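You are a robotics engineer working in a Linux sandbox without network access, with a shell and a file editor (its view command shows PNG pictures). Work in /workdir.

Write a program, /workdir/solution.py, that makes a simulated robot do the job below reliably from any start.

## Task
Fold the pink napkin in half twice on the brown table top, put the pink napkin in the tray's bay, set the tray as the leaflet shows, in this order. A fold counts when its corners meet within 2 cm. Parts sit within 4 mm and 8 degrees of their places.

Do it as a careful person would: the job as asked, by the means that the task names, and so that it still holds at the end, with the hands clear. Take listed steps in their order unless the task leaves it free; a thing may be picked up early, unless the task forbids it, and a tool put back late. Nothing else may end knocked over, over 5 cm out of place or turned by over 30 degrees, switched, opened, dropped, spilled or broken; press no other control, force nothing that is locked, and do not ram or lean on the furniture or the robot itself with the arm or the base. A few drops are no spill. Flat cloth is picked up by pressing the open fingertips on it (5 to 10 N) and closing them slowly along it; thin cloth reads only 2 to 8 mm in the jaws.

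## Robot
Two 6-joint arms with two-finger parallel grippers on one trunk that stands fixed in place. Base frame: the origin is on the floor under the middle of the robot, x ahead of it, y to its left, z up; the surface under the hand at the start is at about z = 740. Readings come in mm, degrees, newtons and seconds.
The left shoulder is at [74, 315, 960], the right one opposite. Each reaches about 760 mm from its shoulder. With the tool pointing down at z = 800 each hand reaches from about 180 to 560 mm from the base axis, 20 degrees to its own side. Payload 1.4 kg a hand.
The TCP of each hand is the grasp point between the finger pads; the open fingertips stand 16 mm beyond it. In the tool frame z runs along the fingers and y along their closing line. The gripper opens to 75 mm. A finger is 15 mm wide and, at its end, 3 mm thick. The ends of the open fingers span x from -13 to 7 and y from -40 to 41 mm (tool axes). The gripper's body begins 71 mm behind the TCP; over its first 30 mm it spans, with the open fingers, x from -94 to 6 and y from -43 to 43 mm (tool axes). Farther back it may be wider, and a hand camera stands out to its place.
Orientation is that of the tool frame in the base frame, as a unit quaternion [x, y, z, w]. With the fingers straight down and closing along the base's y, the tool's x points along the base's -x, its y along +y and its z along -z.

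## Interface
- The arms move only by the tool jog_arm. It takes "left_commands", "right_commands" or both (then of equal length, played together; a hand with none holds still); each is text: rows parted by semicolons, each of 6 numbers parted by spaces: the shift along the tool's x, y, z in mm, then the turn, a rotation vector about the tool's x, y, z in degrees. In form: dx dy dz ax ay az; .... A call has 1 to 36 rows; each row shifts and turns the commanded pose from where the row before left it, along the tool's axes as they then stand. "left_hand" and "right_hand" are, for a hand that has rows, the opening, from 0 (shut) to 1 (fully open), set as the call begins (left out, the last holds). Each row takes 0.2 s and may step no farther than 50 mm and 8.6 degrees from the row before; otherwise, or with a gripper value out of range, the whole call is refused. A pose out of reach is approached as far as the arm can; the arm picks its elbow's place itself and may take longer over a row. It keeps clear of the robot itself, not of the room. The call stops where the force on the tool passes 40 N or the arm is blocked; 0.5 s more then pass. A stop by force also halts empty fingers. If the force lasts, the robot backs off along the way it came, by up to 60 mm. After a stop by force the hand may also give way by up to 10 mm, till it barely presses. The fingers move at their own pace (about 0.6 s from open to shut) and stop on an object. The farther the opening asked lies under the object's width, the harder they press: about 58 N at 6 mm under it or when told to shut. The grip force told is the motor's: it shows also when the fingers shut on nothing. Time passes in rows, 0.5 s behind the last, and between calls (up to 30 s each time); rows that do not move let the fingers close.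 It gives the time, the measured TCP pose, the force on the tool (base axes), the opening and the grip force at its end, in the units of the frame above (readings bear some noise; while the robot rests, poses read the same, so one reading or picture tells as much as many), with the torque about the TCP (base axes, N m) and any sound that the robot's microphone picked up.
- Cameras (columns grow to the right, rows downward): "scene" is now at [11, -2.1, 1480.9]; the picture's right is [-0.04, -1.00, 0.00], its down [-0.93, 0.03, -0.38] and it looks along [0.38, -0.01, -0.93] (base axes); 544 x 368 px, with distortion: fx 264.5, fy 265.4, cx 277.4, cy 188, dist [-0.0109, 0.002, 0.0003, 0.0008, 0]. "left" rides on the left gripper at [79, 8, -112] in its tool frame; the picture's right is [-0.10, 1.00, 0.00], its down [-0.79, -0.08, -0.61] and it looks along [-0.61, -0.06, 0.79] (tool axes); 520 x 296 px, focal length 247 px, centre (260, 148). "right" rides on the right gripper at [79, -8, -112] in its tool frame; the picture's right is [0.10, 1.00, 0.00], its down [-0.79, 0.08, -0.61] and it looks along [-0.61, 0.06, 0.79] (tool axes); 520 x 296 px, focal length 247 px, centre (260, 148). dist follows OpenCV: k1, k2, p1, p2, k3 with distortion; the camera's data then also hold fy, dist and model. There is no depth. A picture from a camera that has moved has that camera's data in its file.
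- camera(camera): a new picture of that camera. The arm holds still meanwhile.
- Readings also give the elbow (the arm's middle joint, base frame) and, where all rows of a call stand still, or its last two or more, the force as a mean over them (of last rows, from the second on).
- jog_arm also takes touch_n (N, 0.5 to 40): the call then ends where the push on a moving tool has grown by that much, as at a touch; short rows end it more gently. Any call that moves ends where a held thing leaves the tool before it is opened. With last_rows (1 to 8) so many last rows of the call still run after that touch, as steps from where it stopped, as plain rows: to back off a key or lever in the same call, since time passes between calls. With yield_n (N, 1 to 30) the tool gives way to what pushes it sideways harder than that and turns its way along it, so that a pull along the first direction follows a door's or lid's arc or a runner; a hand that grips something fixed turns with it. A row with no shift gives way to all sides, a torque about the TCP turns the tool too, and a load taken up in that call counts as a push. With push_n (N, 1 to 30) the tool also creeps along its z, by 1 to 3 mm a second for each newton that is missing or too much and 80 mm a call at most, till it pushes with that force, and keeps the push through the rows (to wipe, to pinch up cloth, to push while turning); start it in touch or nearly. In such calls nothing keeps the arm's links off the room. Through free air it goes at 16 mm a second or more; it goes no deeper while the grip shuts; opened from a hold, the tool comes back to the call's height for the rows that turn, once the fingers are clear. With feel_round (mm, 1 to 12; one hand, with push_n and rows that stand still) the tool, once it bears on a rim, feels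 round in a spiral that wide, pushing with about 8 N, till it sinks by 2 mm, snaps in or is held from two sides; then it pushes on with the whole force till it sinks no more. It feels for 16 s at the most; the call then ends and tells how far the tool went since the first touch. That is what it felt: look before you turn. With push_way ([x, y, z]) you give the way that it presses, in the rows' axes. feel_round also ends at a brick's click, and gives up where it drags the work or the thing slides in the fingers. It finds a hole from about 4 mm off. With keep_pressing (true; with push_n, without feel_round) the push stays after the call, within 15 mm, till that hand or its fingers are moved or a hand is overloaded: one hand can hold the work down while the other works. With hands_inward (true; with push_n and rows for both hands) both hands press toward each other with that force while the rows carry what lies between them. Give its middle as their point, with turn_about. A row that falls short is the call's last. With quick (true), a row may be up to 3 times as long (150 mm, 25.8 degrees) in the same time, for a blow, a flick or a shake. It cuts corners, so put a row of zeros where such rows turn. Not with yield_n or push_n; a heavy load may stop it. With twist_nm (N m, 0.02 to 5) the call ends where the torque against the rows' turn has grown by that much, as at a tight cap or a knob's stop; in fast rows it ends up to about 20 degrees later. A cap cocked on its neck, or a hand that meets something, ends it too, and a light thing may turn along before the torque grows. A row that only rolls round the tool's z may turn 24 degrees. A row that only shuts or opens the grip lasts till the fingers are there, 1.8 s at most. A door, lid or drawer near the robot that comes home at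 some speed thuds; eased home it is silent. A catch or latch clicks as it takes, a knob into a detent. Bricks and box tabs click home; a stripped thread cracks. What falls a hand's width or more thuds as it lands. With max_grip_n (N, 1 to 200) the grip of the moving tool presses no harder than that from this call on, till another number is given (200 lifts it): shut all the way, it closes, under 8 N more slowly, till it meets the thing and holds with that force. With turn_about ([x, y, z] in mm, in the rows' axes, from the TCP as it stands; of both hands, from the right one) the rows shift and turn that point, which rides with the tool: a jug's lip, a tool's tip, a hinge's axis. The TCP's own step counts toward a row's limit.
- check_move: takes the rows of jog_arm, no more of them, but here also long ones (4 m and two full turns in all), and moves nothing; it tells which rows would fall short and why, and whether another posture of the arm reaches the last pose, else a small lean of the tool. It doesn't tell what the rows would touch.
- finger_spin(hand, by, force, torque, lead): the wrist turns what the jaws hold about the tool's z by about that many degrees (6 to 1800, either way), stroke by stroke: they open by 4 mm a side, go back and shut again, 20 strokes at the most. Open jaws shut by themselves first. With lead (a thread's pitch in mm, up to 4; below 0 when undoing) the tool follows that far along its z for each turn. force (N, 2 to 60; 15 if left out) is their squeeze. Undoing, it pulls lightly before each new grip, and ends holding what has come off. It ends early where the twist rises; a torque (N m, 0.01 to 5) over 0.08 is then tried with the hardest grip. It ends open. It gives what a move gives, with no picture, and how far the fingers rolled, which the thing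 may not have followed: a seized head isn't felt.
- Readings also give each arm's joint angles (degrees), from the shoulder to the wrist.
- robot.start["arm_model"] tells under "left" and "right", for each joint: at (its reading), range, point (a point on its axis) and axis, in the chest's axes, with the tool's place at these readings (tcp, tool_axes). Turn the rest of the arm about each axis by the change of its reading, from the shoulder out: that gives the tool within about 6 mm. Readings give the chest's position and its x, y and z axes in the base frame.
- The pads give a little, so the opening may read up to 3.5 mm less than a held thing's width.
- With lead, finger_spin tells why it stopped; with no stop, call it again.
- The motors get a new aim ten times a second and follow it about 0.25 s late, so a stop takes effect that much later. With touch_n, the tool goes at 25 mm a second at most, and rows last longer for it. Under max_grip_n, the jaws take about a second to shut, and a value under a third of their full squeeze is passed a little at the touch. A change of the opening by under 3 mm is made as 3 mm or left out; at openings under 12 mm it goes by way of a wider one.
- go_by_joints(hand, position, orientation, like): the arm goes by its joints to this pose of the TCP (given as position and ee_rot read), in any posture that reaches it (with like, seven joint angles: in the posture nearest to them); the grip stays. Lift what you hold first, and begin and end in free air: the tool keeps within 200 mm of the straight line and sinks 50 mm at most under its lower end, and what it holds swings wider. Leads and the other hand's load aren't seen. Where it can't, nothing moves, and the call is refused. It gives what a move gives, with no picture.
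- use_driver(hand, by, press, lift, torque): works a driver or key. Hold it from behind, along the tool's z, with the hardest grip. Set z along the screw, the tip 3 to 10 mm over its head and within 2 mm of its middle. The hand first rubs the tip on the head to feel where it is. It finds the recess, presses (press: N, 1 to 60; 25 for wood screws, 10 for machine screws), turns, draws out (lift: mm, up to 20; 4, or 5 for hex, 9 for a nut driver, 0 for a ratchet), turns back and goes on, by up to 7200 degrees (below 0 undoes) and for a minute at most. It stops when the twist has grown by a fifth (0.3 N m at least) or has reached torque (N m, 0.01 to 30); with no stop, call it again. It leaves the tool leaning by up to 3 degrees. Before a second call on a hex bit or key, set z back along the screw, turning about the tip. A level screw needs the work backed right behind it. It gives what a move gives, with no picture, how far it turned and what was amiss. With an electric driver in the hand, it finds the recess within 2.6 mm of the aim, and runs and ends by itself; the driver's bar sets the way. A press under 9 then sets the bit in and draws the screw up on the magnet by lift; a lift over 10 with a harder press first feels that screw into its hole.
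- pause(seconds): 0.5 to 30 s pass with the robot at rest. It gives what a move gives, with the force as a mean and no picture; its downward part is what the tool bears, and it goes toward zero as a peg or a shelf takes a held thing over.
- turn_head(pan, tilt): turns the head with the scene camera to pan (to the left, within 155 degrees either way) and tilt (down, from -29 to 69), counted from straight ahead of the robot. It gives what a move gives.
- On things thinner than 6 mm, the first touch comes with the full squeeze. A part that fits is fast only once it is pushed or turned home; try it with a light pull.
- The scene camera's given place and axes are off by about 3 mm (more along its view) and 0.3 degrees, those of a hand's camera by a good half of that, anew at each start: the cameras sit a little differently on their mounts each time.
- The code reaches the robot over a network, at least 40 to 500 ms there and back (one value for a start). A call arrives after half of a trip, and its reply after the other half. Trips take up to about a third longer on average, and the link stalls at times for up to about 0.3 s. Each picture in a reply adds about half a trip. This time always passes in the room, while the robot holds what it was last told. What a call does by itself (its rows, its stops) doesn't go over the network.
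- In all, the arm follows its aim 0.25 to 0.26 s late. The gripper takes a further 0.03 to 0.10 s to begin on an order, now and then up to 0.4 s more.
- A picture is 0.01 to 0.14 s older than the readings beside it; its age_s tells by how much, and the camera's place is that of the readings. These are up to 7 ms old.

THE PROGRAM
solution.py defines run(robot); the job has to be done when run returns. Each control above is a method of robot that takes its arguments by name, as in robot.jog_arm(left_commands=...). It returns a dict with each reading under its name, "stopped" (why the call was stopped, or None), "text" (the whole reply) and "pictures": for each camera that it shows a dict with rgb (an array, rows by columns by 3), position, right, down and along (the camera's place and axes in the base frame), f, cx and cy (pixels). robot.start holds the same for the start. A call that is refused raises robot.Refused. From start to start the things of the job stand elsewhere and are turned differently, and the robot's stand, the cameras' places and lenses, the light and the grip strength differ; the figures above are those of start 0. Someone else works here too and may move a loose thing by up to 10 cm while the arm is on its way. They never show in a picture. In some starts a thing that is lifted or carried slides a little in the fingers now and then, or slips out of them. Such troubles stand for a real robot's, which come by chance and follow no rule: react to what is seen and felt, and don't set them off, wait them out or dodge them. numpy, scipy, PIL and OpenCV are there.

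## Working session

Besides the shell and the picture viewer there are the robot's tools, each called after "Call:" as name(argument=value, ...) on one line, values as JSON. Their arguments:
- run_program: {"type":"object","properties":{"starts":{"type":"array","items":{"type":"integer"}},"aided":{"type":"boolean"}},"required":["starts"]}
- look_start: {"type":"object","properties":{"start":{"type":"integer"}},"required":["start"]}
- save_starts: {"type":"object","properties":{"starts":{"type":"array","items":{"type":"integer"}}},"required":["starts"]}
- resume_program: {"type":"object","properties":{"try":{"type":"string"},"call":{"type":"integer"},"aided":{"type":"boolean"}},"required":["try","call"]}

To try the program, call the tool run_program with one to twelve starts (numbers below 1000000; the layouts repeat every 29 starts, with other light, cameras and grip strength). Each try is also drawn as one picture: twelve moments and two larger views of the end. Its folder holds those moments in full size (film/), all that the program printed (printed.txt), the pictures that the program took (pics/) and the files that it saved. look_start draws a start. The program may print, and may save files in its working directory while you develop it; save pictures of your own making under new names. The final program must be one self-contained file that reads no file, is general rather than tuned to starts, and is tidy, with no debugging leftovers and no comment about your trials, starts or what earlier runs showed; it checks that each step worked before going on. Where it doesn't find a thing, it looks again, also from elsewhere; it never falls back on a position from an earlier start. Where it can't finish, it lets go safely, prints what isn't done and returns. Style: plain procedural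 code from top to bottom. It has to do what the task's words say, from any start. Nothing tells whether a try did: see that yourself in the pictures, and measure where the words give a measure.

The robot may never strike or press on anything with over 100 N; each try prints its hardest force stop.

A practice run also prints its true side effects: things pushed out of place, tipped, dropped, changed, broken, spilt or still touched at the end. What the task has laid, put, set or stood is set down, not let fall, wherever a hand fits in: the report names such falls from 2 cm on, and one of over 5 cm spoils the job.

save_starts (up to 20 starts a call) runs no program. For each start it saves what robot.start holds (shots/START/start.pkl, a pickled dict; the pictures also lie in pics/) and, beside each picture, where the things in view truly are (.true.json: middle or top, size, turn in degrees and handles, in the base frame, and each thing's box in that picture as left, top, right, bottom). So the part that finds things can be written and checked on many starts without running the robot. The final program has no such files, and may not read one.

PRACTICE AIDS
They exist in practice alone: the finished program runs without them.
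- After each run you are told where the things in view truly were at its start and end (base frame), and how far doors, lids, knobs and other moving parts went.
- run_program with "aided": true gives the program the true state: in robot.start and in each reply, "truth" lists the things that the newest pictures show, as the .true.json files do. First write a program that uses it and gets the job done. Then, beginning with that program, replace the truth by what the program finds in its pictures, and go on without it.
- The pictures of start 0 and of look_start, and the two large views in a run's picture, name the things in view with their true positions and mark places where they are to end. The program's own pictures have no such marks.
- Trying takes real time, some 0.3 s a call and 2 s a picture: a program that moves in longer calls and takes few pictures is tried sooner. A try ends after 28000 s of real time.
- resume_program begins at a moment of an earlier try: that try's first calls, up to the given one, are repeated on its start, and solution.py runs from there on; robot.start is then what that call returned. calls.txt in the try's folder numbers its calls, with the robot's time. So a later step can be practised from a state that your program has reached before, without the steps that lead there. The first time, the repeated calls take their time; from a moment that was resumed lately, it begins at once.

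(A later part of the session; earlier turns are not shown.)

```bash
cd /workdir/dev; cat src/40_napkin.py
```

```text
# ---------------------------------------------------------------- the napkin: what all steps share

NAPKIN = 324.0
PINCH_WIDTH = 50.0
FLAP = 48.0


def flat_pose(point, yaw):
    return shift([point[0], point[1], TABLE]) @ turn(Z, yaw)


def napkin_outline():
    """Points on the napkin's outline, as far as the head camera sees it."""
    view = look('scene')
    return on_plane(view, napkin_edge(view), TABLE + 2)


def find_napkin():
    for _ in range(3):
        park_both()
        outline = napkin_outline()
        if len(outline) > 60:
            return outline
    raise Mishap('the napkin is not to be seen')


def expect_napkin(outline):
    """Make sure that the napkin still lies within this outline."""
    gaps = norm(napkin_outline()[:, None] - outline, axis=-1).min(1)
    dbg('still', len(gaps), np.percentile(gaps, 75) if len(gaps) else -1)  # DEV
    if len(gaps) > 30 and np.percentile(gaps, 75) > 10:
        raise Mishap('the napkin has been moved')


def edge_at(points, axis, way, low=-999, high=999):
    """Where an outline ends along an axis, going this way, between two values of the other axis."""
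    reach = way * points[(points[:, 1 - axis] > low) & (points[:, 1 - axis] < high), axis]
    return way * np.median(reach[reach > np.percentile(reach, 97) - 14]) if len(reach) > 3 else np.nan


def sure(*measures):
    if np.isnan(measures).any():
        raise Mishap('an edge of the napkin is not to be seen')
    return measures


def napkin_frame(outline):
    """The level pose in the middle of the near edge, with the napkin's depth and width."""
    frame = flat_pose(outline.mean(0), (cv2.minAreaRect(outline[:, :2].astype(np.float32))[2] + 45) % 90 - 45)
    for _ in range(2):
        local = carried(inv(frame), outline)
        right, left = (edge_at(local, Y, way) for way in (-1, 1))
        inner = (right + left) / 2
        nears = sure(edge_at(local, X, -1, right, inner), edge_at(local, X, -1, inner, left))
        skew = np.degrees(2 * (nears[0] - nears[1]) / (left - right))
        frame = frame @ shift([np.mean(nears), inner, 0]) @ turn(Z, skew)
    return frame, edge_at(carried(inv(frame), outline), X, 1), left - right


def tip_pose(point, yaw, pitch):
    """The tool pose whose fingertips touch down at this point."""
    pose = tool_pose(point, yaw, pitch)
    lean = (UP @ pose[..., :3, :3])[..., :1]
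    return pose @ shift(np.array([1.5, 0, 0]) - FINGERTIP + np.clip(lean / 0.1, -1, 1) * [7.5, 0, 0])


def fingertips(hand):
    return place_of(tool(hand) @ shift(FINGERTIP - [1.5, 0, 0]))


def leaning(pose, toward, angle):
    """The pose with the hand leant over toward a heading, about its fingertips."""
    tip = shift(place_of(pose @ shift(FINGERTIP))) @ turn(Z, toward)
    return tip @ turn(Y, angle) @ inv(tip) @ pose


def eased(hand, path):
    """The path with the hand leant toward its shoulder wherever the joints need that."""
    tilts, back = np.arange(0, 56, 4), bearing(hand, place_of(path)) + 180
    slack = np.minimum(leeway(hand, leaning(path, back, tilts[:, None])), 8)
    need = gaussian_filter1d(maximum_filter1d(tilts[slack.argmax(0)], 7).astype(float), 1.3)
    return leaning(path, back, need)


def room_for_both(paths, width=12):
    return min(clearance(hand, paths[hand][::2], width, table=20, other=paths[OTHER[hand]][::2]).min()
               for hand in SIDE)


def room_on_table(frame, low, high):
    """How far a patch keeps from the table's edge and from all that stands on the table."""
    points = carried(frame, np.array(list(product(*np.linspace(low, high, 12).T, [8]))))
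    gaps = [gap_to_edge(points), gap_to_fittings(points)]
    return np.min(gaps + [gap_to_thing(thing, points) for thing in WORLD.things])


def approach(hand, pose, width, height=25):
    reach_for(hand, raised(pose, height), 1.5, max_grip_n=200, **{hand + '_hand': width / JAWS})


def lift_off(hands, height=22):
    for hand in hands:
        ARM[hand].push = np.zeros(3)
    follow({hand: line(tool(hand), raised(tool(hand), height), count=5) for hand in hands}, free=False)
    for hand in hands:
        renew_aim(hand)


def holds_cloth(hand):
    return 1.0 < ARM[hand].width < 14


def expect_cloth(*hands):
    if not all(map(holds_cloth, hands)):
        raise Mishap('the fingers have missed the napkin')


def draw_off(width, ways):
    """Open the fingers to this width and take them off the cloth by way of these shifts."""
    jog({hand: np.zeros((3, 6)) for hand in ways}, **{hand + '_hand': width / JAWS for hand in ways})
    follow({hand: lines([ARM[hand].goal] + [shift(by) @ ARM[hand].goal for by in way], 7)
            for hand, way in ways.items()})


# ---------------------------------------------------------------- turning it over, and the first fold

def pinch(grips, force):
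    """Press the open fingertips on the cloth and close them along it."""
    follow({hand: line(tool(hand), raised(grip, 8), count=4) for hand, grip in grips.items()})
    follow({hand: line(raised(grip, 8), raised(grip, -2), count=4) for hand, grip in grips.items()}, free=False)
    for hand in grips:
        ARM[hand].push = -force * UP
    follow({hand: [raised(grip, -2)] for hand, grip in grips.items()}, free=False)
    jog({hand: np.zeros((14, 6)) for hand in grips}, push_n=force, **{hand + '_hand': 0.0 for hand in grips})
    lift_off(grips, 12)
    r4('pinched')  # DEV


def pinch_with_both(grips):
    """A hand that misses tries again with another opening, while the other one keeps its hold."""
    pinch(grips, 7)
    for width, inward in ((60, 0), (42, 5), (68, 9)):
        missed = {hand: grip @ shift([-inward, 0, 0]) for hand, grip in grips.items() if not holds_cloth(hand)}
        for hand, grip in missed.items():
            glide(hand, raised(grip, 25), 6, within=2, **{hand + '_hand': width / JAWS})
        if missed:
            pinch(missed, 9)
    expect_cloth(*grips)


def line_across(outline, row):
    """The level pose in the middle of the line this far from the near edge, and the line's length."""
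    near, _, width = napkin_frame(outline)
    local, ends = carried(inv(near), outline), []
    for side in (1, -1):
        x = edge_at(local, X, -1, *sorted(side * (width / 2 - np.array([14, 50])))) + row
        ends.append(sure(x, edge_at(local, Y, side, x - 25, x + 25), 0))
    left, right = carried(near, np.array(ends))
    return flat_pose((left + right) / 2, heading(left - right) - 90), norm(left - right)


def lay_paths(start, end, width, keys, lean, pitches):
    """Paths that lift the napkin by a line across it and lay it down again, this line leading.

    The keys are (x from the end, height, rows) on the way.
    """
    paths = {}
    for (hand, side), pitch in zip(SIDE.items(), pitches):
        grip = tip_pose([0, side * (width / 2 - 11), 1], -90 * side, pitch)
        held = leaning(shift([0, side * max(2, 160 - width / 2), 0]) @ grip, 180, lean)
        poses = [start @ raised(grip, 12)] + [end @ shift([x, 0, height]) @ held for x, height, _ in keys]
        legs = [line(*leg, count=key[2]) for *leg, key in zip(poses, poses[1:], keys)]
        paths[hand] = np.concatenate([[start @ grip], eased(hand, np.concatenate(legs))])
    return paths


def plan_lay(start, ends, width, keys_to, leans):
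    """The paths to the first of these ends that leave the hands room."""
    choices = []
    for hand, side in SIDE.items():
        pitches = np.array([0, 10, 20, 30, -6, -14, -25, -35])
        grips = start @ tip_pose(np.tile([0, side * (width / 2 - 11), 1.0], (8, 1)), -90 * side, pitches)
        room = clearance(hand, grips, PINCH_WIDTH, table=20, other=parking_pose(OTHER[hand]))
        choices.append(pitches[(room > 7) & (leeway(hand, grips) > 4)])
    pairs = sorted(product(choices[0], choices[1][:2]), key=norm)
    for end, lean, pitches in product(ends[:8], leans, pairs):
        paths = lay_paths(start, end, width, keys_to(end), lean, pitches)
        if room_for_both(paths) > 7:
            dbg('lay', pose_step(end)[[0, 1, 5]], np.array(pitches), lean, keys_to(end)[1][0])  # DEV
            return paths
    raise Crowded('the hands have no room beside the napkin')


def lift_and_lay(outline, paths, last_rows):
    """Before the last rows the hands stop, so that the napkin hangs still."""
    for hand, path in paths.items():
        approach(hand, path[0], PINCH_WIDTH)
    expect_napkin(outline)
    pinch_with_both({hand: path[0] for hand, path in paths.items()})
    follow({hand: path[1:-last_rows] for hand, path in paths.items()})
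    r4('hang')  # DEV
    follow({hand: path[-last_rows:] for hand, path in paths.items()})
    r4('laid')  # DEV


def places_to_lay(near, goal_x, low, high, rate):
    """Level poses in line with the napkin whose patch has room, the best rated first."""
    ends = [near @ shift([goal_x - near[0, 3] + x, y, 0]) @ turn(Z, yaw)
            for x, y, yaw in product(range(-40, 81, 20), range(-8, 25, 8), (0, -heading(near[:3, 0])))]
    rooms = np.array([room_on_table(end, low, high) for end in ends])
    rated = [(rate(end) + min(room, 15), end) for end, room in zip(ends, rooms) if room > -2]
    return [end for _, end in sorted(rated, key=lambda entry: -entry[0])]


def turn_napkin_over():
    """Its corners nest best when the folds are made from its other side."""
    outline = find_napkin()
    start, width = line_across(outline, FLAP)
    hang = NAPKIN - FLAP - PINCH_WIDTH / 2
    goal_x = max(WORLD.table[0] - TABLE_HALF[0] + 22 + hang, 520)
    dbg('line', pose_step(start)[[0, 1, 5]], width)  # DEV

    def keys_to(end):
        return ((start[0, 3] - end[0, 3] + 80, hang + 45, 20), (-hang - 50, hang + 45, 10),
                (-hang - 35, hang + 10, 6), (-40, 14, 27), (0, 7, 6))

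    ends = places_to_lay(start, goal_x, (-hang - 5, -width / 2), (22, width / 2),
                         lambda end: -0.2 * abs(end[0, 3] - goal_x))
    lift_and_lay(outline, plan_lay(start, ends, width, keys_to, (0, 15, 30)), 33)
    draw_off(16, {hand: ([12, 0, 3], [12, 0, 48]) for hand in SIDE})


def first_fold():
    outline = find_napkin()
    start, width = line_across(outline, NAPKIN / 2)
    dbg('line', pose_step(start)[[0, 1, 5]], width, 'depth', napkin_frame(outline)[1])  # DEV

    def keys_to(end):
        trail = np.clip(WORLD.leaflet[0, 3] - end[0, 3] - 5, 165, 220)
        return ((start[0, 3] - end[0, 3], 185, 12), (trail, 176, 10), (0.88 * trail, 160, 5),
                (0.72 * trail, 147, 5), (0.42 * trail, 80, 9), (0, 7, 15))

    def rate(end):
        return min(hold_room(end @ shift([-10, -width / 2, 0])), 14) - 0.1 * abs(end[0, 3] - 385)

    ends = places_to_lay(start, 380, (-14, -width / 2), (NAPKIN / 2, width / 2), rate)
    lift_and_lay(outline, plan_lay(start, ends, width, keys_to, (30, 15)), 34)
    draw_off(16, {hand: ([-30, 0, 3], [-30, 0, 48]) for hand in SIDE})


# ---------------------------------------------------------------- the second fold

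# Where the left hand takes the strip, from the right end of its crease, and where the right hand
# takes it, from the corners at that end: (across, along).
CREASE_HOLD, CORNER_HOLD = np.array([16.0, 36, 0]), np.array([-28.0, 22, 0])
LAST_ROWS = 14


def scoop_pose(point, yaw, lean, width, swing=0):
    """The hand on its side, with its lower fingertip at this point."""
    pose = tool_pose(point, yaw, lean, 90) @ turn(Y, swing) @ shift([1.5, width / 2, -16])
    return raised(pose, point[2] - carried(pose, finger_points(width, -1))[:, 2].min())


def hold_poses(strip, corner=(155, 0, 0)):
    """Where the left hand scoops the crease, and where the right one goes under the end and stops."""
    return (strip @ scoop_pose(CREASE_HOLD, -20, 40, 30),
            strip @ scoop_pose([55, CORNER_HOLD[1] + 6, 0], 102, 40, 50, -15),
            strip @ scoop_pose(corner + CORNER_HOLD, 102, 40, 50, -15))


def hold_room(strip):
    crease, entry, corner = hold_poses(strip)
    left = np.array([shift(-30 * strip[:3, 0]) @ crease, crease])
    right = np.array([shift(-30 * strip[:3, 1] + 8 * UP) @ entry, corner])
    return min(clearance(hand, poses, 40, table=20, other=parking_pose(OTHER[hand])).min()
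               for hand, poses in zip(SIDE, (left, right)))


def feel_table(hand, pose):
    """Touch down at a pose on the table. Gives how much higher the table seems there."""
    follow({hand: line(tool(hand), raised(pose, -10), count=8)}, free=False)
    return carried(tool(hand), finger_points(ARM[hand].width, -1))[:, 2].min() - TABLE


def slide_to(hand, goal):
    """Slide a fingertip along the table, making up for what friction holds it back."""
    aim, path = goal, line(tool(hand), goal, 5)
    for _ in range(4):
        jammed = not follow({hand: path}, free=False)
        miss = np.minimum(place_of(goal - tool(hand)), [99, 99, 0])
        dbg('  slide', miss, ARM[hand].force)  # DEV
        if norm(miss) < 2.5:
            return
        aim = raised(goal, 1.5) if jammed else shift(np.clip(0.7 * miss, -6, 6)) @ aim
        path = [aim]


def clamp(hand, pose, width, back=0 * UP):
    """Bring the upper finger down on what lies on the lower one. Going back draws all layers taut."""
    end = shift(back) @ pose @ shift([0, 6 - width / 2, 0])
    follow({hand: line(pose, end, count=3)}, free=False, **{hand + '_hand': 12 / JAWS})
    open_to(hand, 0, 4)
    expect_cloth(hand)


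def scoop(hand, pose, width, run_up, back=0.0):
    """Slide the lower finger under a crease and take it."""
    pose = raised(pose, feel_table(hand, shift(-run_up) @ pose) + 2)
    slide_to(hand, pose)
    clamp(hand, raised(pose, 1), width, back * (0.4 * UP - unit(run_up)))


def corner_of(points, near, ways):
    """The outermost corner of an outline near a point, looking these ways along x and y."""
    close = points[norm(points[:, :2] - near[:2], axis=1) < 45]
    if len(close) < 8:
        return None
    reach = close[:, :2] @ ways
    return (close[reach > reach.max() - 3].mean(0) + [*ways, 0]) * [1, 1, 0]


def take_strip_end(outline, strip, corner):
    """The left hand lifts the crease, so that the right one gets under both layers of the end."""
    across, along = strip[:3, 0], strip[:3, 1]
    crease, entry, corner = hold_poses(strip, corner)
    approach('left', shift(-30 * across) @ crease, 30, 18)
    expect_napkin(outline)
    scoop('left', crease, 30, 30 * across)
    r4('crease')  # DEV
    held = tool('left')
    glide('left', shift(42 * UP + 12 * along + 10 * across) @ leaning(held, heading(along), 30), 8)
    start = shift(-32 * along + 8 * UP) @ entry
    approach('right', start, 50)
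    follow({'right': lines([tool('right'), start, raised(entry, 3)], 7)})
    height = feel_table('right', entry) + 2
    glide('right', raised(entry, height), 6)
    follow({'right': line(tool('right'), raised(corner, height), count=16),
            'left': line(tool('left'), raised(held, 4), count=16)})
    clamp('right', raised(corner, height), 50)
    r4('corner')  # DEV


def carry_path(hand, strip, goal):
    """An arc over the strip's middle, then a low last stretch that lays the upper half taut.

    The left hand rolls on the way, as when turning a page, as far as its wrist allows.
    """
    start, angles, yaw = fingertips(hand), np.linspace(0, np.pi, 34)[1:], heading(strip[:3, 0])
    last = 65 * strip[:3, 1] - 18 * UP
    shares = 0.35 * (1 - np.cos(angles)) + 0.3 * angles / np.pi
    points = start + np.outer(shares, goal - last - start) + np.outer(60 * np.sin(angles), UP)
    if hand == 'left':
        rolls = np.arange(-75, -44, 5)
        roll = rolls[np.minimum(leeway(hand, tool_pose(np.tile(points[-1] + 12 * UP, (7, 1)), yaw - 20, 42, rolls)), 9).argmax()]
        turned = np.clip((angles / np.pi - 0.05) / 0.85, 0, 1)
        dbg('roll', roll)  # DEV
        poses = tool_pose(points, yaw - 20, 40 + 15 * np.sin(angles), 90 + (roll - 90) * turned)
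    else:
        poses = tool_pose(points, yaw + 102, 40 - 25 * shares, 90) @ turn(Y, -15)
    poses = poses @ shift([1.5, 0, 0] - FINGERTIP)
    return eased(hand, np.concatenate([poses, line(poses[-1], shift(last) @ poses[-1], count=LAST_ROWS)]))


def second_fold():
    outline = find_napkin()
    near = napkin_frame(outline)[0]
    local = carried(inv(near), outline)
    right, left = sure(*(edge_at(local, Y, way, 40, 140) for way in (-1, 1)))
    crease, far = sure(*(edge_at(local, X, way, right + 12, right + 50) for way in (-1, 1)))
    strip = near @ shift([crease - 4, right, 0])
    across, along = strip[:3, 0], strip[:3, 1]
    corner = np.array(sure(far - crease + 4, edge_at(local, Y, -1, far - 40, far - 8) - right, 0))
    dbg('strip', pose_step(strip)[[0, 1, 5]], 'corner', corner[:2], corner_of(carried(inv(strip), outline), corner, (1, -1)), left - right, 'c', carried(inv(strip), C())[:, :2].ravel().astype(int))  # DEV
    take_strip_end(outline, strip, corner)
    holds = {hand: carried(inv(strip), fingertips(hand)[None])[0] - corner for hand in SIDE}

    # Pull the strip taut and toward the right arm.
    pull = np.clip(strip[1, 3] + NAPKIN - 110, 22, 110)
    follow({hand: lines([tool(hand), raised(tool(hand), 25), shift(35 * UP - (pull + more) * along) @ tool(hand)], 7)
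            for hand, more in zip(SIDE, (0, 10))})
    expect_cloth(*SIDE)

    # Stop before the last stretch, to see the corners that are to be met.
    guess = np.array([corner[0] - 5, left - right - pull - 13, 0])
    goals = carried(strip, guess + [[holds['left'][0] - 1, -40, 22], [holds['right'][0] + 5, 2 - holds['right'][1], 12]])
    paths = {hand: carry_path(hand, strip, goal) for hand, goal in zip(SIDE, goals)}
    follow({hand: path[:-LAST_ROWS] for hand, path in paths.items()})
    view = look('right')
    target = corner_of(carried(inv(strip), on_plane(view, napkin_edge(view), TABLE + 2)), guess, (1, 1))
    dbg('end', target, 'guess', guess[:2], 'c', carried(inv(strip), C())[:, :2].ravel().astype(int), 'holds', holds['left'][:2], holds['right'][:2])  # DEV
    change = strip[:3, :3] @ (0 * UP if target is None else target - guess)
    changes = shift(np.outer(np.minimum(np.arange(1, LAST_ROWS + 1) / 8, 1), change))
    follow({hand: changes @ path[-LAST_ROWS:] for hand, path in paths.items()})
    expect_cloth(*SIDE)
    r4('landed')  # DEV
    dbg('tips', I(fingertips('right') - C()[0]), I(fingertips('left') - C()[0]), 'miss', *[I(fingertips(h) - g - change) for h, g in zip(SIDE, goals)])  # DEV
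    draw_off(14, {'left': (-32 * across + 8 * UP, -36 * across + 50 * UP)})
    r4('alone')  # DEV
    draw_off(24, {'right': (11 * UP, 50 * UP)})
    look('right')  # DEV


# ---------------------------------------------------------------- into the bay

BAY_X = -35.0


def drag_path(grip, goal):
    """Low over the tray's wall, so that the napkin trails flat behind its crease."""
    way = unit(place_of(goal - grip) * [1, 1, 0])
    keys = [grip, shift(36 * UP + 30 * way) @ grip, shift((36 - TRAY_FLOOR) * UP - 50 * way) @ goal, goal]
    return eased('right', lines(keys, 9))


def take_crease(lean, depth, back):
    """The left hand holds the napkin down while the right one scoops its crease."""
    outline = find_napkin()
    find_tray_again(look('scene'))
    frame = flat_pose(outline.mean(0), heading(WORLD.tray[:3, 0]))
    local = carried(inv(frame), outline)
    near, far = (edge_at(local, X, way) for way in (-1, 1))
    crease = frame @ shift(sure((near + far) / 2, edge_at(local, Y, -1, near + 50, far - 50), 0))
    dbg('quarter', place_of(crease), far - near, edge_at(local, Y, 1) - edge_at(local, Y, -1), 'var', lean, depth, back)  # DEV
    anchor, grip = crease @ tip_pose([0, 114, 0], -90, 25), crease @ scoop_pose([0, depth, 0], 90, lean, 50)
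    run_up = (depth + 16) * crease[:3, 1]
    approach('left', anchor, 0, 40)
    approach('right', shift(-run_up) @ grip, 50, 18)
    expect_napkin(outline)
    follow({'left': line(tool('left'), raised(anchor, 4), 6)}, free=False)
    ARM['left'].push = -4 * UP
    follow({'left': [raised(anchor, 4)]}, free=False)
    scoop('right', grip, 50, run_up, back)
    r4('scooped')  # DEV
    look('left')  # DEV
    lift_off(['left'], 50)
    return crease


def put_napkin_in_bay():
    crease = take_crease(52, *VAR()[0])  # DEV
    follow({'right': lines([tool('right'), shift(30 * UP - 25 * crease[:3, 1]) @ tool('right'), shift(-45 * crease[:3, 1] + 3 * UP) @ tool('right')], 7)})  # DEV
    r4('dry')  # DEV
    draw_off(16, {'right': (-28 * crease[:3, 1] + 8 * UP, -30 * crease[:3, 1] + 60 * UP)})  # DEV
    r4('dryoff')  # DEV
    depth, back = VAR()[1]
    crease = take_crease(40, depth, back)
    goal = WORLD.tray @ shift([BAY_X, -85, TRAY_FLOOR + 3]) @ scoop_pose([0, depth - back, 0], 90, 40, 50) @ shift([0, -19, 0])
    follow({'right': drag_path(tool('right'), goal)})
    r4('there')  # DEV
    open_to('right', 16)
    away, there = -crease[:3, 1], ARM['right'].goal
    follow({'right': eased('right', lines([there, shift(24 * away + 8 * UP) @ there, shift(30 * away + 60 * UP) @ there], 6))})
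    WORLD.bay_top = 36.0
```

```bash
cd /workdir/dev; cat src/50_parts.py
```

```text
# ---------------------------------------------------------------- planning a grip

# How a thing is held: heights on its axis, angles of the hand to that axis, and how far toward the
# fingertips it sits, each with the best first. The second table serves to stand a lying thing up,
# the third to move it as it lies.
HOLDS = {'flute': ((64, 52, 44, 78, 95), (30, 20, 40, 10, 50, 0, 60), (0,)),
         'sleeve': ((42, 36), (30, 20, 40, 10, 0, 48, 55, 62), (0, 8)),
         'bottle': ((156,), (20, 10, 30, 0, 40, 50, 60, 70), (0,)),
         'vase': ((45, 36), (35, 45, 25, 15, 0, 55), (0,)),
         'rose': ((106,), (55, 50, 60, 65), (6,))}
RAISING = {'flute': ((60, 72), (50, 58, 42), (0,)), 'sleeve': ((28,), (50, 42, 58), (0,)),
           'bottle': ((72, 86), (62, 70, 54), (0,)), 'vase': ((38,), (50, 57, 42), (2,)),
           'rose': HOLDS['rose']}
SQUARE_ON = (88, -88, 103, -73, 73, -103, 118, -58, 58, -118, 133, -43, 43, -133)
ACROSS = {'flute': ((58, 72, 44), SQUARE_ON, (0,)), 'sleeve': ((22,), SQUARE_ON, (0,)),
          'bottle': ((62, 80), SQUARE_ON, (0,)), 'vase': ((30,), SQUARE_ON, (3,)),
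          'rose': ((62, 48, 30), (83, -83, 98, -68, 68, -98, 113, -53, 53, -113, 125, -40, 40, -125), (9,))}
SPINS = turn(Z, np.arange(0, 360, 10))
BACK_OFF = 85.0
HOVER = 17.0


def girth(kind, grip):
    """The opening with which the fingers hold a thing."""
    if kind == 'rose':
        return 2 * radius_at(kind, grip[2, 3])
    return 2 * radius_at(kind, grip[2, 3] + np.linspace(-12, 40 * abs(grip[2, 2]), 14)).max()


def grip_pose(height, angle, out):
    """The tool's pose in the frame of the thing that it holds."""
    return tool_pose([0, 0, height], 0, angle) @ shift([4, 0, -out])


def rim_shows(tools, grip, radius):
    """What share of the near rim of a hole below the load the hand's camera sees from each pose."""
    shares = []
    for pose in tools:
        eye, middle = carried(pose, CAMERA[None])[0], place_of(pose @ inv(grip)) + 20 * UP
        rim = middle + radius * level(heading(eye - middle) + np.linspace(-80, 80, 9))
        rays = carried(inv(raised(pose, 20 + HOVER)), rim) - CAMERA
        seen = in_sight(Record(pose=shift(eye + (20 + HOVER) * UP)), rim + UP)
        shares.append((seen & (np.arctan2(-rays[:, 0], rays[:, 2]) > np.radians(7.5))).mean())
    return np.array(shares)


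def best_poses(hand, thing, poses, grip, width, rises):
    """Tool poses for this grip on a thing at any of these poses, with their ratings and rooms."""
    tools = (poses[:, None] @ SPINS @ grip).reshape(-1, 4, 4)
    order = np.repeat(np.arange(len(poses)), len(SPINS))
    ends = tools, raised(tools, rises[-1]), tools @ shift([0, 0, -BACK_OFF])
    slack = np.min([leeway(hand, end) for end in ends], 0)
    usable = (slack > 3) & (tools[:, 2, 2] < -0.2) & (abs(tools[:, 2, 1]) < 0.35)
    tools, order, slack = tools[usable], order[usable], slack[usable]
    ways = [tools @ shift([0, 0, -back]) for back in (0, 25, 55, BACK_OFF)]
    ways += [raised(tools, rise) for rise in rises]
    room = clearance(hand, np.array(ways), width, but=[thing], table=13, fittings=10,
                     other=parking_pose(OTHER[hand])).min(0)
    twist = abs(joints_for(hand, tools)[:, 4:] - [90, 0]).sum(1)
    rating = np.minimum(room, 12) + 0.2 * np.minimum(room, 25) + 0.3 * np.minimum(slack, 12)
    return tools, rating - 0.02 * twist - 0.1 * order - 20 * abs(tools[:, 2, 1]), room


def plan_move(hand, thing, goals, holds, rise=25, hole=None):
    """The grip, and the tool poses at which to take a thing and to set it down at one of the goals."""
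    plans = []
    for choice in product(*map(enumerate, holds[thing.kind])):
        ranks, hold = np.transpose(choice)
        grip = grip_pose(*hold)
        held = load_balls(Record(kind=thing.kind, pose=inv(grip)))
        if held[held[:, 0] > -100, 2].min() < -67 or not len(goals):
            continue
        for spare in (24, 13):
            width = min(girth(thing.kind, grip) + spare, JAWS)
            takes, rating, room = best_poses(hand, thing, thing.pose[None], grip, width, [25])
            if room.max(initial=0) > 9:
                break
        if room.max(initial=0) < 3:
            continue
        puts, put_rating, put_room = best_poses(hand, thing, goals, grip, girth(thing.kind, grip) + 8, [rise / 2, rise])
        if put_room.max(initial=0) > 1:
            if hole:
                put_rating += 20 * np.minimum(rim_shows(puts, grip, hole), 0.8)
            plans.append(Record(hand=hand, grip=grip, width=width, take=takes[rating.argmax()],
                                goal=puts[put_rating.argmax()] @ inv(grip), room=room[rating.argmax()],
                                score=rating.max() + put_rating.max() - ranks @ [1.5, 1, 4] + 0.1 * spare))
    return max(plans, key=lambda plan: plan.score, default=None)


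def free_spots(thing, around, reach=100):
    """Places on the table near a point that are clear of everything else, the best first."""
    spots = cells(around[:2] - reach, around[:2] + reach, 25).reshape(-1, 3)
    gaps = [gap_to_edge(spots) + 20, gap_to_fittings(spots + 10 * UP)]
    gaps += [gap_to_thing(other, spots + 10 * UP) for other in WORLD.things if other is not thing]
    room = np.min(gaps, 0)
    stretch = np.maximum(spots[:, 0] - 560, 0)
    order = (norm(spots[:, :2] - around[:2], axis=1) + 1.5 * stretch - 5 * np.minimum(room, 90)).argsort()
    return spots[order][room[order] > 68]


def lying_poses(thing, spots):
    return np.array([lying_pose(thing.kind, spot, yaw) for spot in spots for yaw in range(0, 360, 30)])


def relay_point():
    """Where both hands reach."""
    return np.array([max(WORLD.table[0] - TABLE_HALF[0] + 120, 400), WORLD.tray[1, 3] + 270, TABLE])


# ---------------------------------------------------------------- taking and setting down

def load_pose(hand):
    return tool(hand) @ ARM[hand].load.pose


def foot(hand):
    return place_of(load_pose(hand))


def move_load(hand, poses, **options):
    follow({hand: np.array(poses) @ inv(ARM[hand].load.pose)}, free=False, **options)


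def lower(hand, aim, drop):
    """Let the tool down in small steps, in line with a pose, until something bears it."""
    height, lags = tool(hand)[2, 3], []
    while height > aim[2, 3] - drop:
        height -= 2.5
        follow({hand: [raised(aim, height - aim[2, 3])]}, free=False, onward=True)
        lags.append(tool(hand)[2, 3] - height)
        if lags[-1] > min(lags) + 4.5:
            break
    dbg('  lags', np.array(lags))  # DEV


def take(thing, plan):
    """Look at a thing from close by, take it and lift it a little."""
    hand, arm, before = plan.hand, ARM[plan.hand], thing.pose
    show_plan(thing, plan)  # DEV
    reach_for(hand, plan.take @ shift([0, 0, -BACK_OFF]), 3, max_grip_n=60, **{hand + '_hand': plan.width / JAWS})
    agree, thing.shown = refit([look(hand)], thing), np.inf
    dbg('confirm %.2f' % agree, place_of(thing.pose - before))  # DEV
    if agree < 0.3:
        raise Mishap('the %s is not where it was' % thing.kind)
    grip = thing.pose @ inv(before) @ plan.take
    lowest = carried(grip, hand_balls(plan.width)[:, :3])[:, 2].min() - TABLE - ground_at(place_of(grip)[None])[0]
    grip = raised(grip, max(0, 1 - lowest))
    glide(hand, grip @ shift([0, 0, -24]), 12, within=2)
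    if thing.kind == 'rose' and lowest < 5:
        glide(hand, raised(grip, 6), 5)
        lower(hand, grip, 14)
        follow({hand: [raised(tool(hand), 1)]}, free=False)
    else:
        glide(hand, grip, 5, free=upright(thing))
    open_to(hand, 0, 9)
    width = girth(thing.kind, plan.grip)
    dbg('gripped', arm.width, 'of', width)  # DEV
    if not max(2, width - 9) < arm.width < width + 6:
        raise Mishap('the fingers have missed the %s' % thing.kind)
    held = inv(tool(hand)) @ thing.pose @ inv(before) @ plan.take @ inv(plan.grip)
    held[1, 3] -= place_of(held @ shift([0, 0, plan.grip[2, 3]]))[1]
    arm.load = Record(kind=thing.kind, pose=held, thing=thing, width=arm.width)
    forget(thing)
    lifted = raised(tool(hand), 18)
    glide(hand, lifted, 5)
    settle({hand: lifted}, 4)


def fit_load(hand, views):
    """See how the load sits in the hand. It may slide between the pads and swing about their middle."""
    load, held = ARM[hand].load, load_pose(hand)
    pivot = tool(hand) @ turn(Y, np.degrees(np.arctan2(load.pose[0, 2], load.pose[2, 2])))
    fits = []
    for swing, slide in ((0, 0), (0, -14), (14, 0), (-14, 0), (28, 0), (-28, 0)):
        start = nudged(held, pivot, np.array([0, 0, slide, 0, swing, 0]))
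        pose, agree = fit_thing(views, load, start, [2.5, 1.2, 5, 1, 4, 1], pivot)
        fits.append((np.nan_to_num(agree) - 0.1 * bool(fits), pose))
        if fits[-1][0] > 0.5:
            break
    agree, pose = max(fits, key=lambda fit: fit[0])
    dbg('  load %.2f' % agree, len(fits), place_of(pose - held), 'tilt', np.degrees(np.arcsin(pose[:2, 2])))  # DEV
    if agree > 0.3:
        load.pose = inv(tool(hand)) @ pose


def let_go(hand, spare=10):
    """Open the fingers a little and draw them back."""
    arm = ARM[hand]
    open_to(hand, arm.width + spare, 5)
    backs = tool(hand) @ shift(np.arange(8, BACK_OFF + 4, 8)[:, None] * -UP)
    follow({hand: eased(hand, backs) if leeway(hand, backs).min() < 1 else backs}, free=False)
    renew_aim(hand)


def release(hand, pose, seat=None):
    """Leave the load at a pose and make sure that it stays there."""
    thing, ARM[hand].load = ARM[hand].load.thing, None
    follow({hand: [tool(hand)]}, free=False)
    thing.pose, thing.shown = pose, np.inf
    WORLD.things.append(thing)
    let_go(hand)
    view = look(hand)
    agree = refit([view], thing)
    tell_left(thing, pose, agree, seat)  # DEV
    if agree < 0.3 and seat is None:
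        raise Mishap('the %s has not stayed where it was put' % thing.kind)
    thing.shown = 0
    if seat is not None:
        thing.pose, thing.seat = pose, seat


def set_down(hand, goal):
    load = ARM[hand].load
    reach_for(hand, raised(goal, 16) @ inv(load.pose), 3)
    fit_load(hand, [look(hand)])
    glide(hand, raised(goal, 6) @ inv(load.pose), 3.5, free=False)
    lower(hand, goal @ inv(load.pose), 14)
    release(hand, goal)


def move_thing(thing, plan):
    take(thing, plan)
    set_down(plan.hand, plan.goal)


def plan_aside(thing, spots):
    """A plan to move a thing to one of these spots, standing or lying as it does."""
    if upright(thing):
        return plan_move('left', thing, shift(spots[:12]), HOLDS)
    return plan_move('left', thing, lying_poses(thing, spots[:12:2]), ACROSS)


def plan_closer(thing):
    """A plan to stand a thing, or else to lay it, where the right hand can take it."""
    spots = free_spots(thing, relay_point() - (0 if upright(thing) else np.array([30, 20, 0])))
    hands = sorted(SIDE, key=lambda hand: norm(middle_of(thing) - root(hand)))
    for hand in hands * (thing.kind != 'rose'):
        plan = plan_move(hand, thing, shift(spots[:3]), HOLDS if upright(thing) else RAISING)
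        if plan:
            return plan
    if upright(thing):
        return None
    grip, goals = grip_pose(*(values[0] for values in RAISING[thing.kind])), lying_poses(thing, spots[:12:2])
    rated = np.array([best_poses('right', thing, goal[None], grip, 60, [25])[1].max(initial=0) for goal in goals])
    goals = goals[np.argsort(-rated)[:min(14, (rated > 10).sum())]]
    return next(filter(None, (plan_move(hand, thing, goals, ACROSS) for hand in hands)), None)


def free_of_neighbour(thing):
    """Move the neighbour away that keeps the hands from a thing."""
    things = WORLD.things
    neighbours = [other for other in loose_things() if other is not thing and other.kind != 'block']
    for other in sorted(neighbours, key=lambda other: norm(middle_of(other) - middle_of(thing)))[:3]:
        forget(other)
        helps, WORLD.things = plan_closer(thing), things
        spots = free_spots(other, middle_of(other), 250)
        spots = spots[np.minimum(norm(spots - middle_of(thing), axis=1), norm(spots - relay_point(), axis=1)) > 170]
        plan = helps and plan_aside(other, spots)
        if plan:
            return move_thing(other, plan)
    raise Mishap('no hand can take the %s' % thing.kind)


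def clear_around_napkin(margin):
    """Move the parts that lie on the napkin, or stand this close beside it, farther off."""
    for _ in range(6):
        near, depth, width = napkin_frame(find_napkin())

        def gap(points):
            return gap_to_box(near, [-200, -width / 2, -99], [max(depth, 300) + 25, width / 2, 300], points)

        close = [thing for thing in loose_things() if thing.kind != 'block'
                 and gap(surface_points(thing)).min() < margin + {'rose': 12, 'bottle': 40}.get(thing.kind, 0)]
        for thing in sorted(close, key=lambda thing: (not upright(thing), gap(middle_of(thing)))):
            spots = free_spots(thing, middle_of(thing), 400)
            plan = plan_aside(thing, spots[(gap(spots) > margin + 85 + 30 * (thing.kind == 'bottle')) & (carried(inv(near), spots)[:, Y] > 0)])
            if plan:
                move_thing(thing, plan)
                break
        else:
            return


# ---------------------------------------------------------------- setting the tray

# The leaflet's steps: the thing, its hole, how high over the hole's floor it rests and enters,
# and by how much its rounded foot looks farther off than it is.
STEPS = [Record(kind=kind, hole=hole, rest=rest, rim=rim, beyond=beyond) for kind, hole, rest, rim, beyond in (
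    ('sleeve', 'sleeve', 0, 20, 2.1), ('bottle', 'sleeve', 4, 44, 0), ('vase', 'vase', 0, 20, 1.3),
    ('rose', 'vase', 4, 84, 0), ('flute', 'left flute', 0, 20, 1.2), ('flute', 'right flute', 0, 20, 1.2))]


def seat_pose(step, height):
    return WORLD.tray @ shift([HOLE_X, HOLES[step.hole][0], TRAY_FLOOR + height])


def sighting(view, point, across, along):
    """A point with the weight that a picture gives it: more across the line of sight than along it."""
    ray = unit(point - place_of(view.pose))
    return point, (np.eye(3) - np.outer(ray, ray)) / across ** 2 + np.outer(ray, ray) / along ** 2


def fuse(sightings):
    return np.linalg.solve(sum(weight for _, weight in sightings), sum(weight @ point for point, weight in sightings))


def find_mouth(view, step, mouth, across):
    """A sighting, if there is one, of the mouth that the right hand's load is to enter."""
    view = hide(view, [Record(kind=step.kind, pose=load_pose('right'))])
    if step.kind in step.hole:
        point, share = find_hole(hide(view, WORLD.things), mouth, HOLES[step.hole][1])
        dbg('  hole %.2f' % share, point - mouth)  # DEV
        return [sighting(view, point, across, 50)] * int(share > 0.14)
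    holder = next(thing for thing in WORLD.things if thing.kind == step.hole)
    pose, agree = fit_thing([view], holder, shift(mouth - step.rim * UP), [6, 6, 5, 0.7, 0.7, 0.7], shift(mouth))
    dbg('  holder', view.camera, '%.2f' % agree, place_of(pose @ shift(step.rim * UP)) - mouth)  # DEV
    return [sighting(view, place_of(pose @ shift(step.rim * UP)), across, 6)] * int(agree > 0.22)


def watch():
    """The left hand's picture of the right hand's load, shifted into agreement with the right hand."""
    view, load = look('left'), ARM['right'].load
    pose, agree = fit_thing([view], load, load_pose('right'), [6, 6, 6, 2, 4, 2], tool('right'))
    dbg('  watch %.2f' % agree, place_of(pose) - foot('right'))  # DEV
    view.pose = shift(place_of(tool('right') - pose @ inv(load.pose))) @ view.pose
    return view if agree > 0.3 else None


def run_up(goal, lead):
    """The joints stick, so come down on a pose from above, again and again until it is met.

    lead is how far the command has to lie beside the goal; gives what it has become.
    """
    for attempt in range(5):
        aim = shift(lead) @ goal
        move_load('right', [*line(load_pose('right'), raised(aim, 26), 10), *line(raised(aim, 26), aim, 4.5)])
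        miss = foot('right') - place_of(goal)
        dbg('  run up', miss)  # DEV
        if norm(miss[:2]) < 1.0 + 0.15 * attempt:
            break
        lead = lead - miss * [1, 1, 0.4] * (0.9 if attempt == 0 else 0.6)
    return lead


def wobble(aim, angle):
    """Rock the load round on its foot under a light push, so that it works its way into a hole."""
    centre = raised(aim, foot('right')[2] - aim[2, 3])
    swings = np.interp(np.arange(28), [-1, 3, 18, 27], [0, angle, angle, 0])[:, None] * level(45 * np.arange(28))
    ARM['right'].push = -2 * UP
    move_load('right', nudged(centre, centre, np.c_[0 * swings, swings]))
    ARM['right'].push = np.zeros(3)


def sink_in(step, mouth, aim):
    """Let the load down into a mouth, as long as it makes headway. Gives whether it is home."""
    for _ in range(3):
        lower('right', aim @ inv(ARM['right'].load.pose), step.rim - step.rest + 12)
        tell_depth('low', step, mouth, aim)  # DEV
        depth = mouth[2] - foot('right')[2]
        if depth > step.rim - step.rest - 5:
            return True
        wobble(aim, np.degrees(1.6 / radius_at(step.kind, 10)) * (step.kind != 'rose'))
        tell_depth('wob', step, mouth, aim)  # DEV
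        if mouth[2] - foot('right')[2] < depth + 2:
            break
    return False


def insert(step, spin):
    """Put the right hand's load into its place, turned by spin."""
    load, into_rail = ARM['right'].load, step.kind in step.hole
    mouth, ahead = place_of(seat_pose(step, step.rim)), level(heading((spin @ inv(load.pose))[:3, 2]))
    known, seen, felt, lead = [(mouth, np.eye(3) / 7 ** 2)], [], [], np.zeros(3)

    def over(point, height):
        return shift(point + height * UP) @ spin @ inv(load.pose)

    if not into_rail:
        reach_for('right', over(mouth - 90 * ahead, HOVER), 4)
        known += find_mouth(look('right'), step, mouth, 1.5)
    mouth = fuse(known)
    reach_for('right', over(mouth, HOVER + 3), 3)
    if not into_rail:
        peek('left', mouth + 10 * UP, 0, 45, distance=270, room=35, slant=22)
    for attempt in range(8):
        views = [look('right')]
        if not into_rail:
            views += filter(None, [watch()])
        fit_load('right', views)
        seen = find_mouth(views[-1], step, mouth, 0.4) or seen
        if len(known + seen) == 1:
            raise Mishap('the place for the %s is not to be seen' % step.kind)
        mouth = fuse(known + seen + felt)
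        tell_aim(step, mouth, ahead)  # DEV
        way = np.array([over(mouth, height) for height in (step.rest - step.rim, 0, 30)])
        if clearance('right', way, load.width, table=13, fittings=12).min() < -4:
            raise Mishap('the %s has swung too far in the fingers' % step.kind)
        if into_rail and attempt % 4 == 0:
            glide('right', over(mouth - 10 * ahead, 9), 4, free=False)
            lower('right', over(mouth - 10 * ahead, 0), 20)
            tell_depth('touch', step, mouth)  # DEV
            felt = [(foot('right'), np.outer(UP, UP) / 0.3 ** 2)]
            mouth = fuse(known + seen + felt)
        else:
            aim = shift(mouth + step.beyond * ahead) @ spin
            lead = run_up(raised(aim, 7), lead)
            if sink_in(step, mouth, shift(lead) @ aim):
                seat = seat_pose(step, step.rest)
                return release('right', seat, inv(WORLD.tray) @ seat)
        glide('right', raised(tool('right'), mouth[2] + HOVER - foot('right')[2]), 5, free=False)
        glide('right', over(mouth, HOVER), 5, within=4)
    raise Mishap('the %s does not go in' % step.kind)


def set_part(step):
    for _ in range(6):
        survey()
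        loose = [thing for thing in loose_things() if thing.kind == step.kind]
        if not loose:
            raise Mishap('the %s is not to be seen' % step.kind)
        thing = min(loose, key=lambda thing: thing.pose[1, 3])
        if thing.pose[1, 3] < relay_point()[1] + 120 and upright(thing) != (step.kind == 'rose'):
            plan = plan_move('right', thing, seat_pose(step, step.rest)[None], HOLDS, step.rim + 20,
                             HOLES[step.hole][1] if step.kind in step.hole else None)
            if plan and plan.room > 7:
                take(thing, plan)
                return insert(step, turn(Z, heading(plan.goal[:3, 0])))
        plan = plan_closer(thing)
        if plan:
            move_thing(thing, plan)
        else:
            free_of_neighbour(thing)
    raise Mishap('the right hand cannot take the %s' % step.kind)
```

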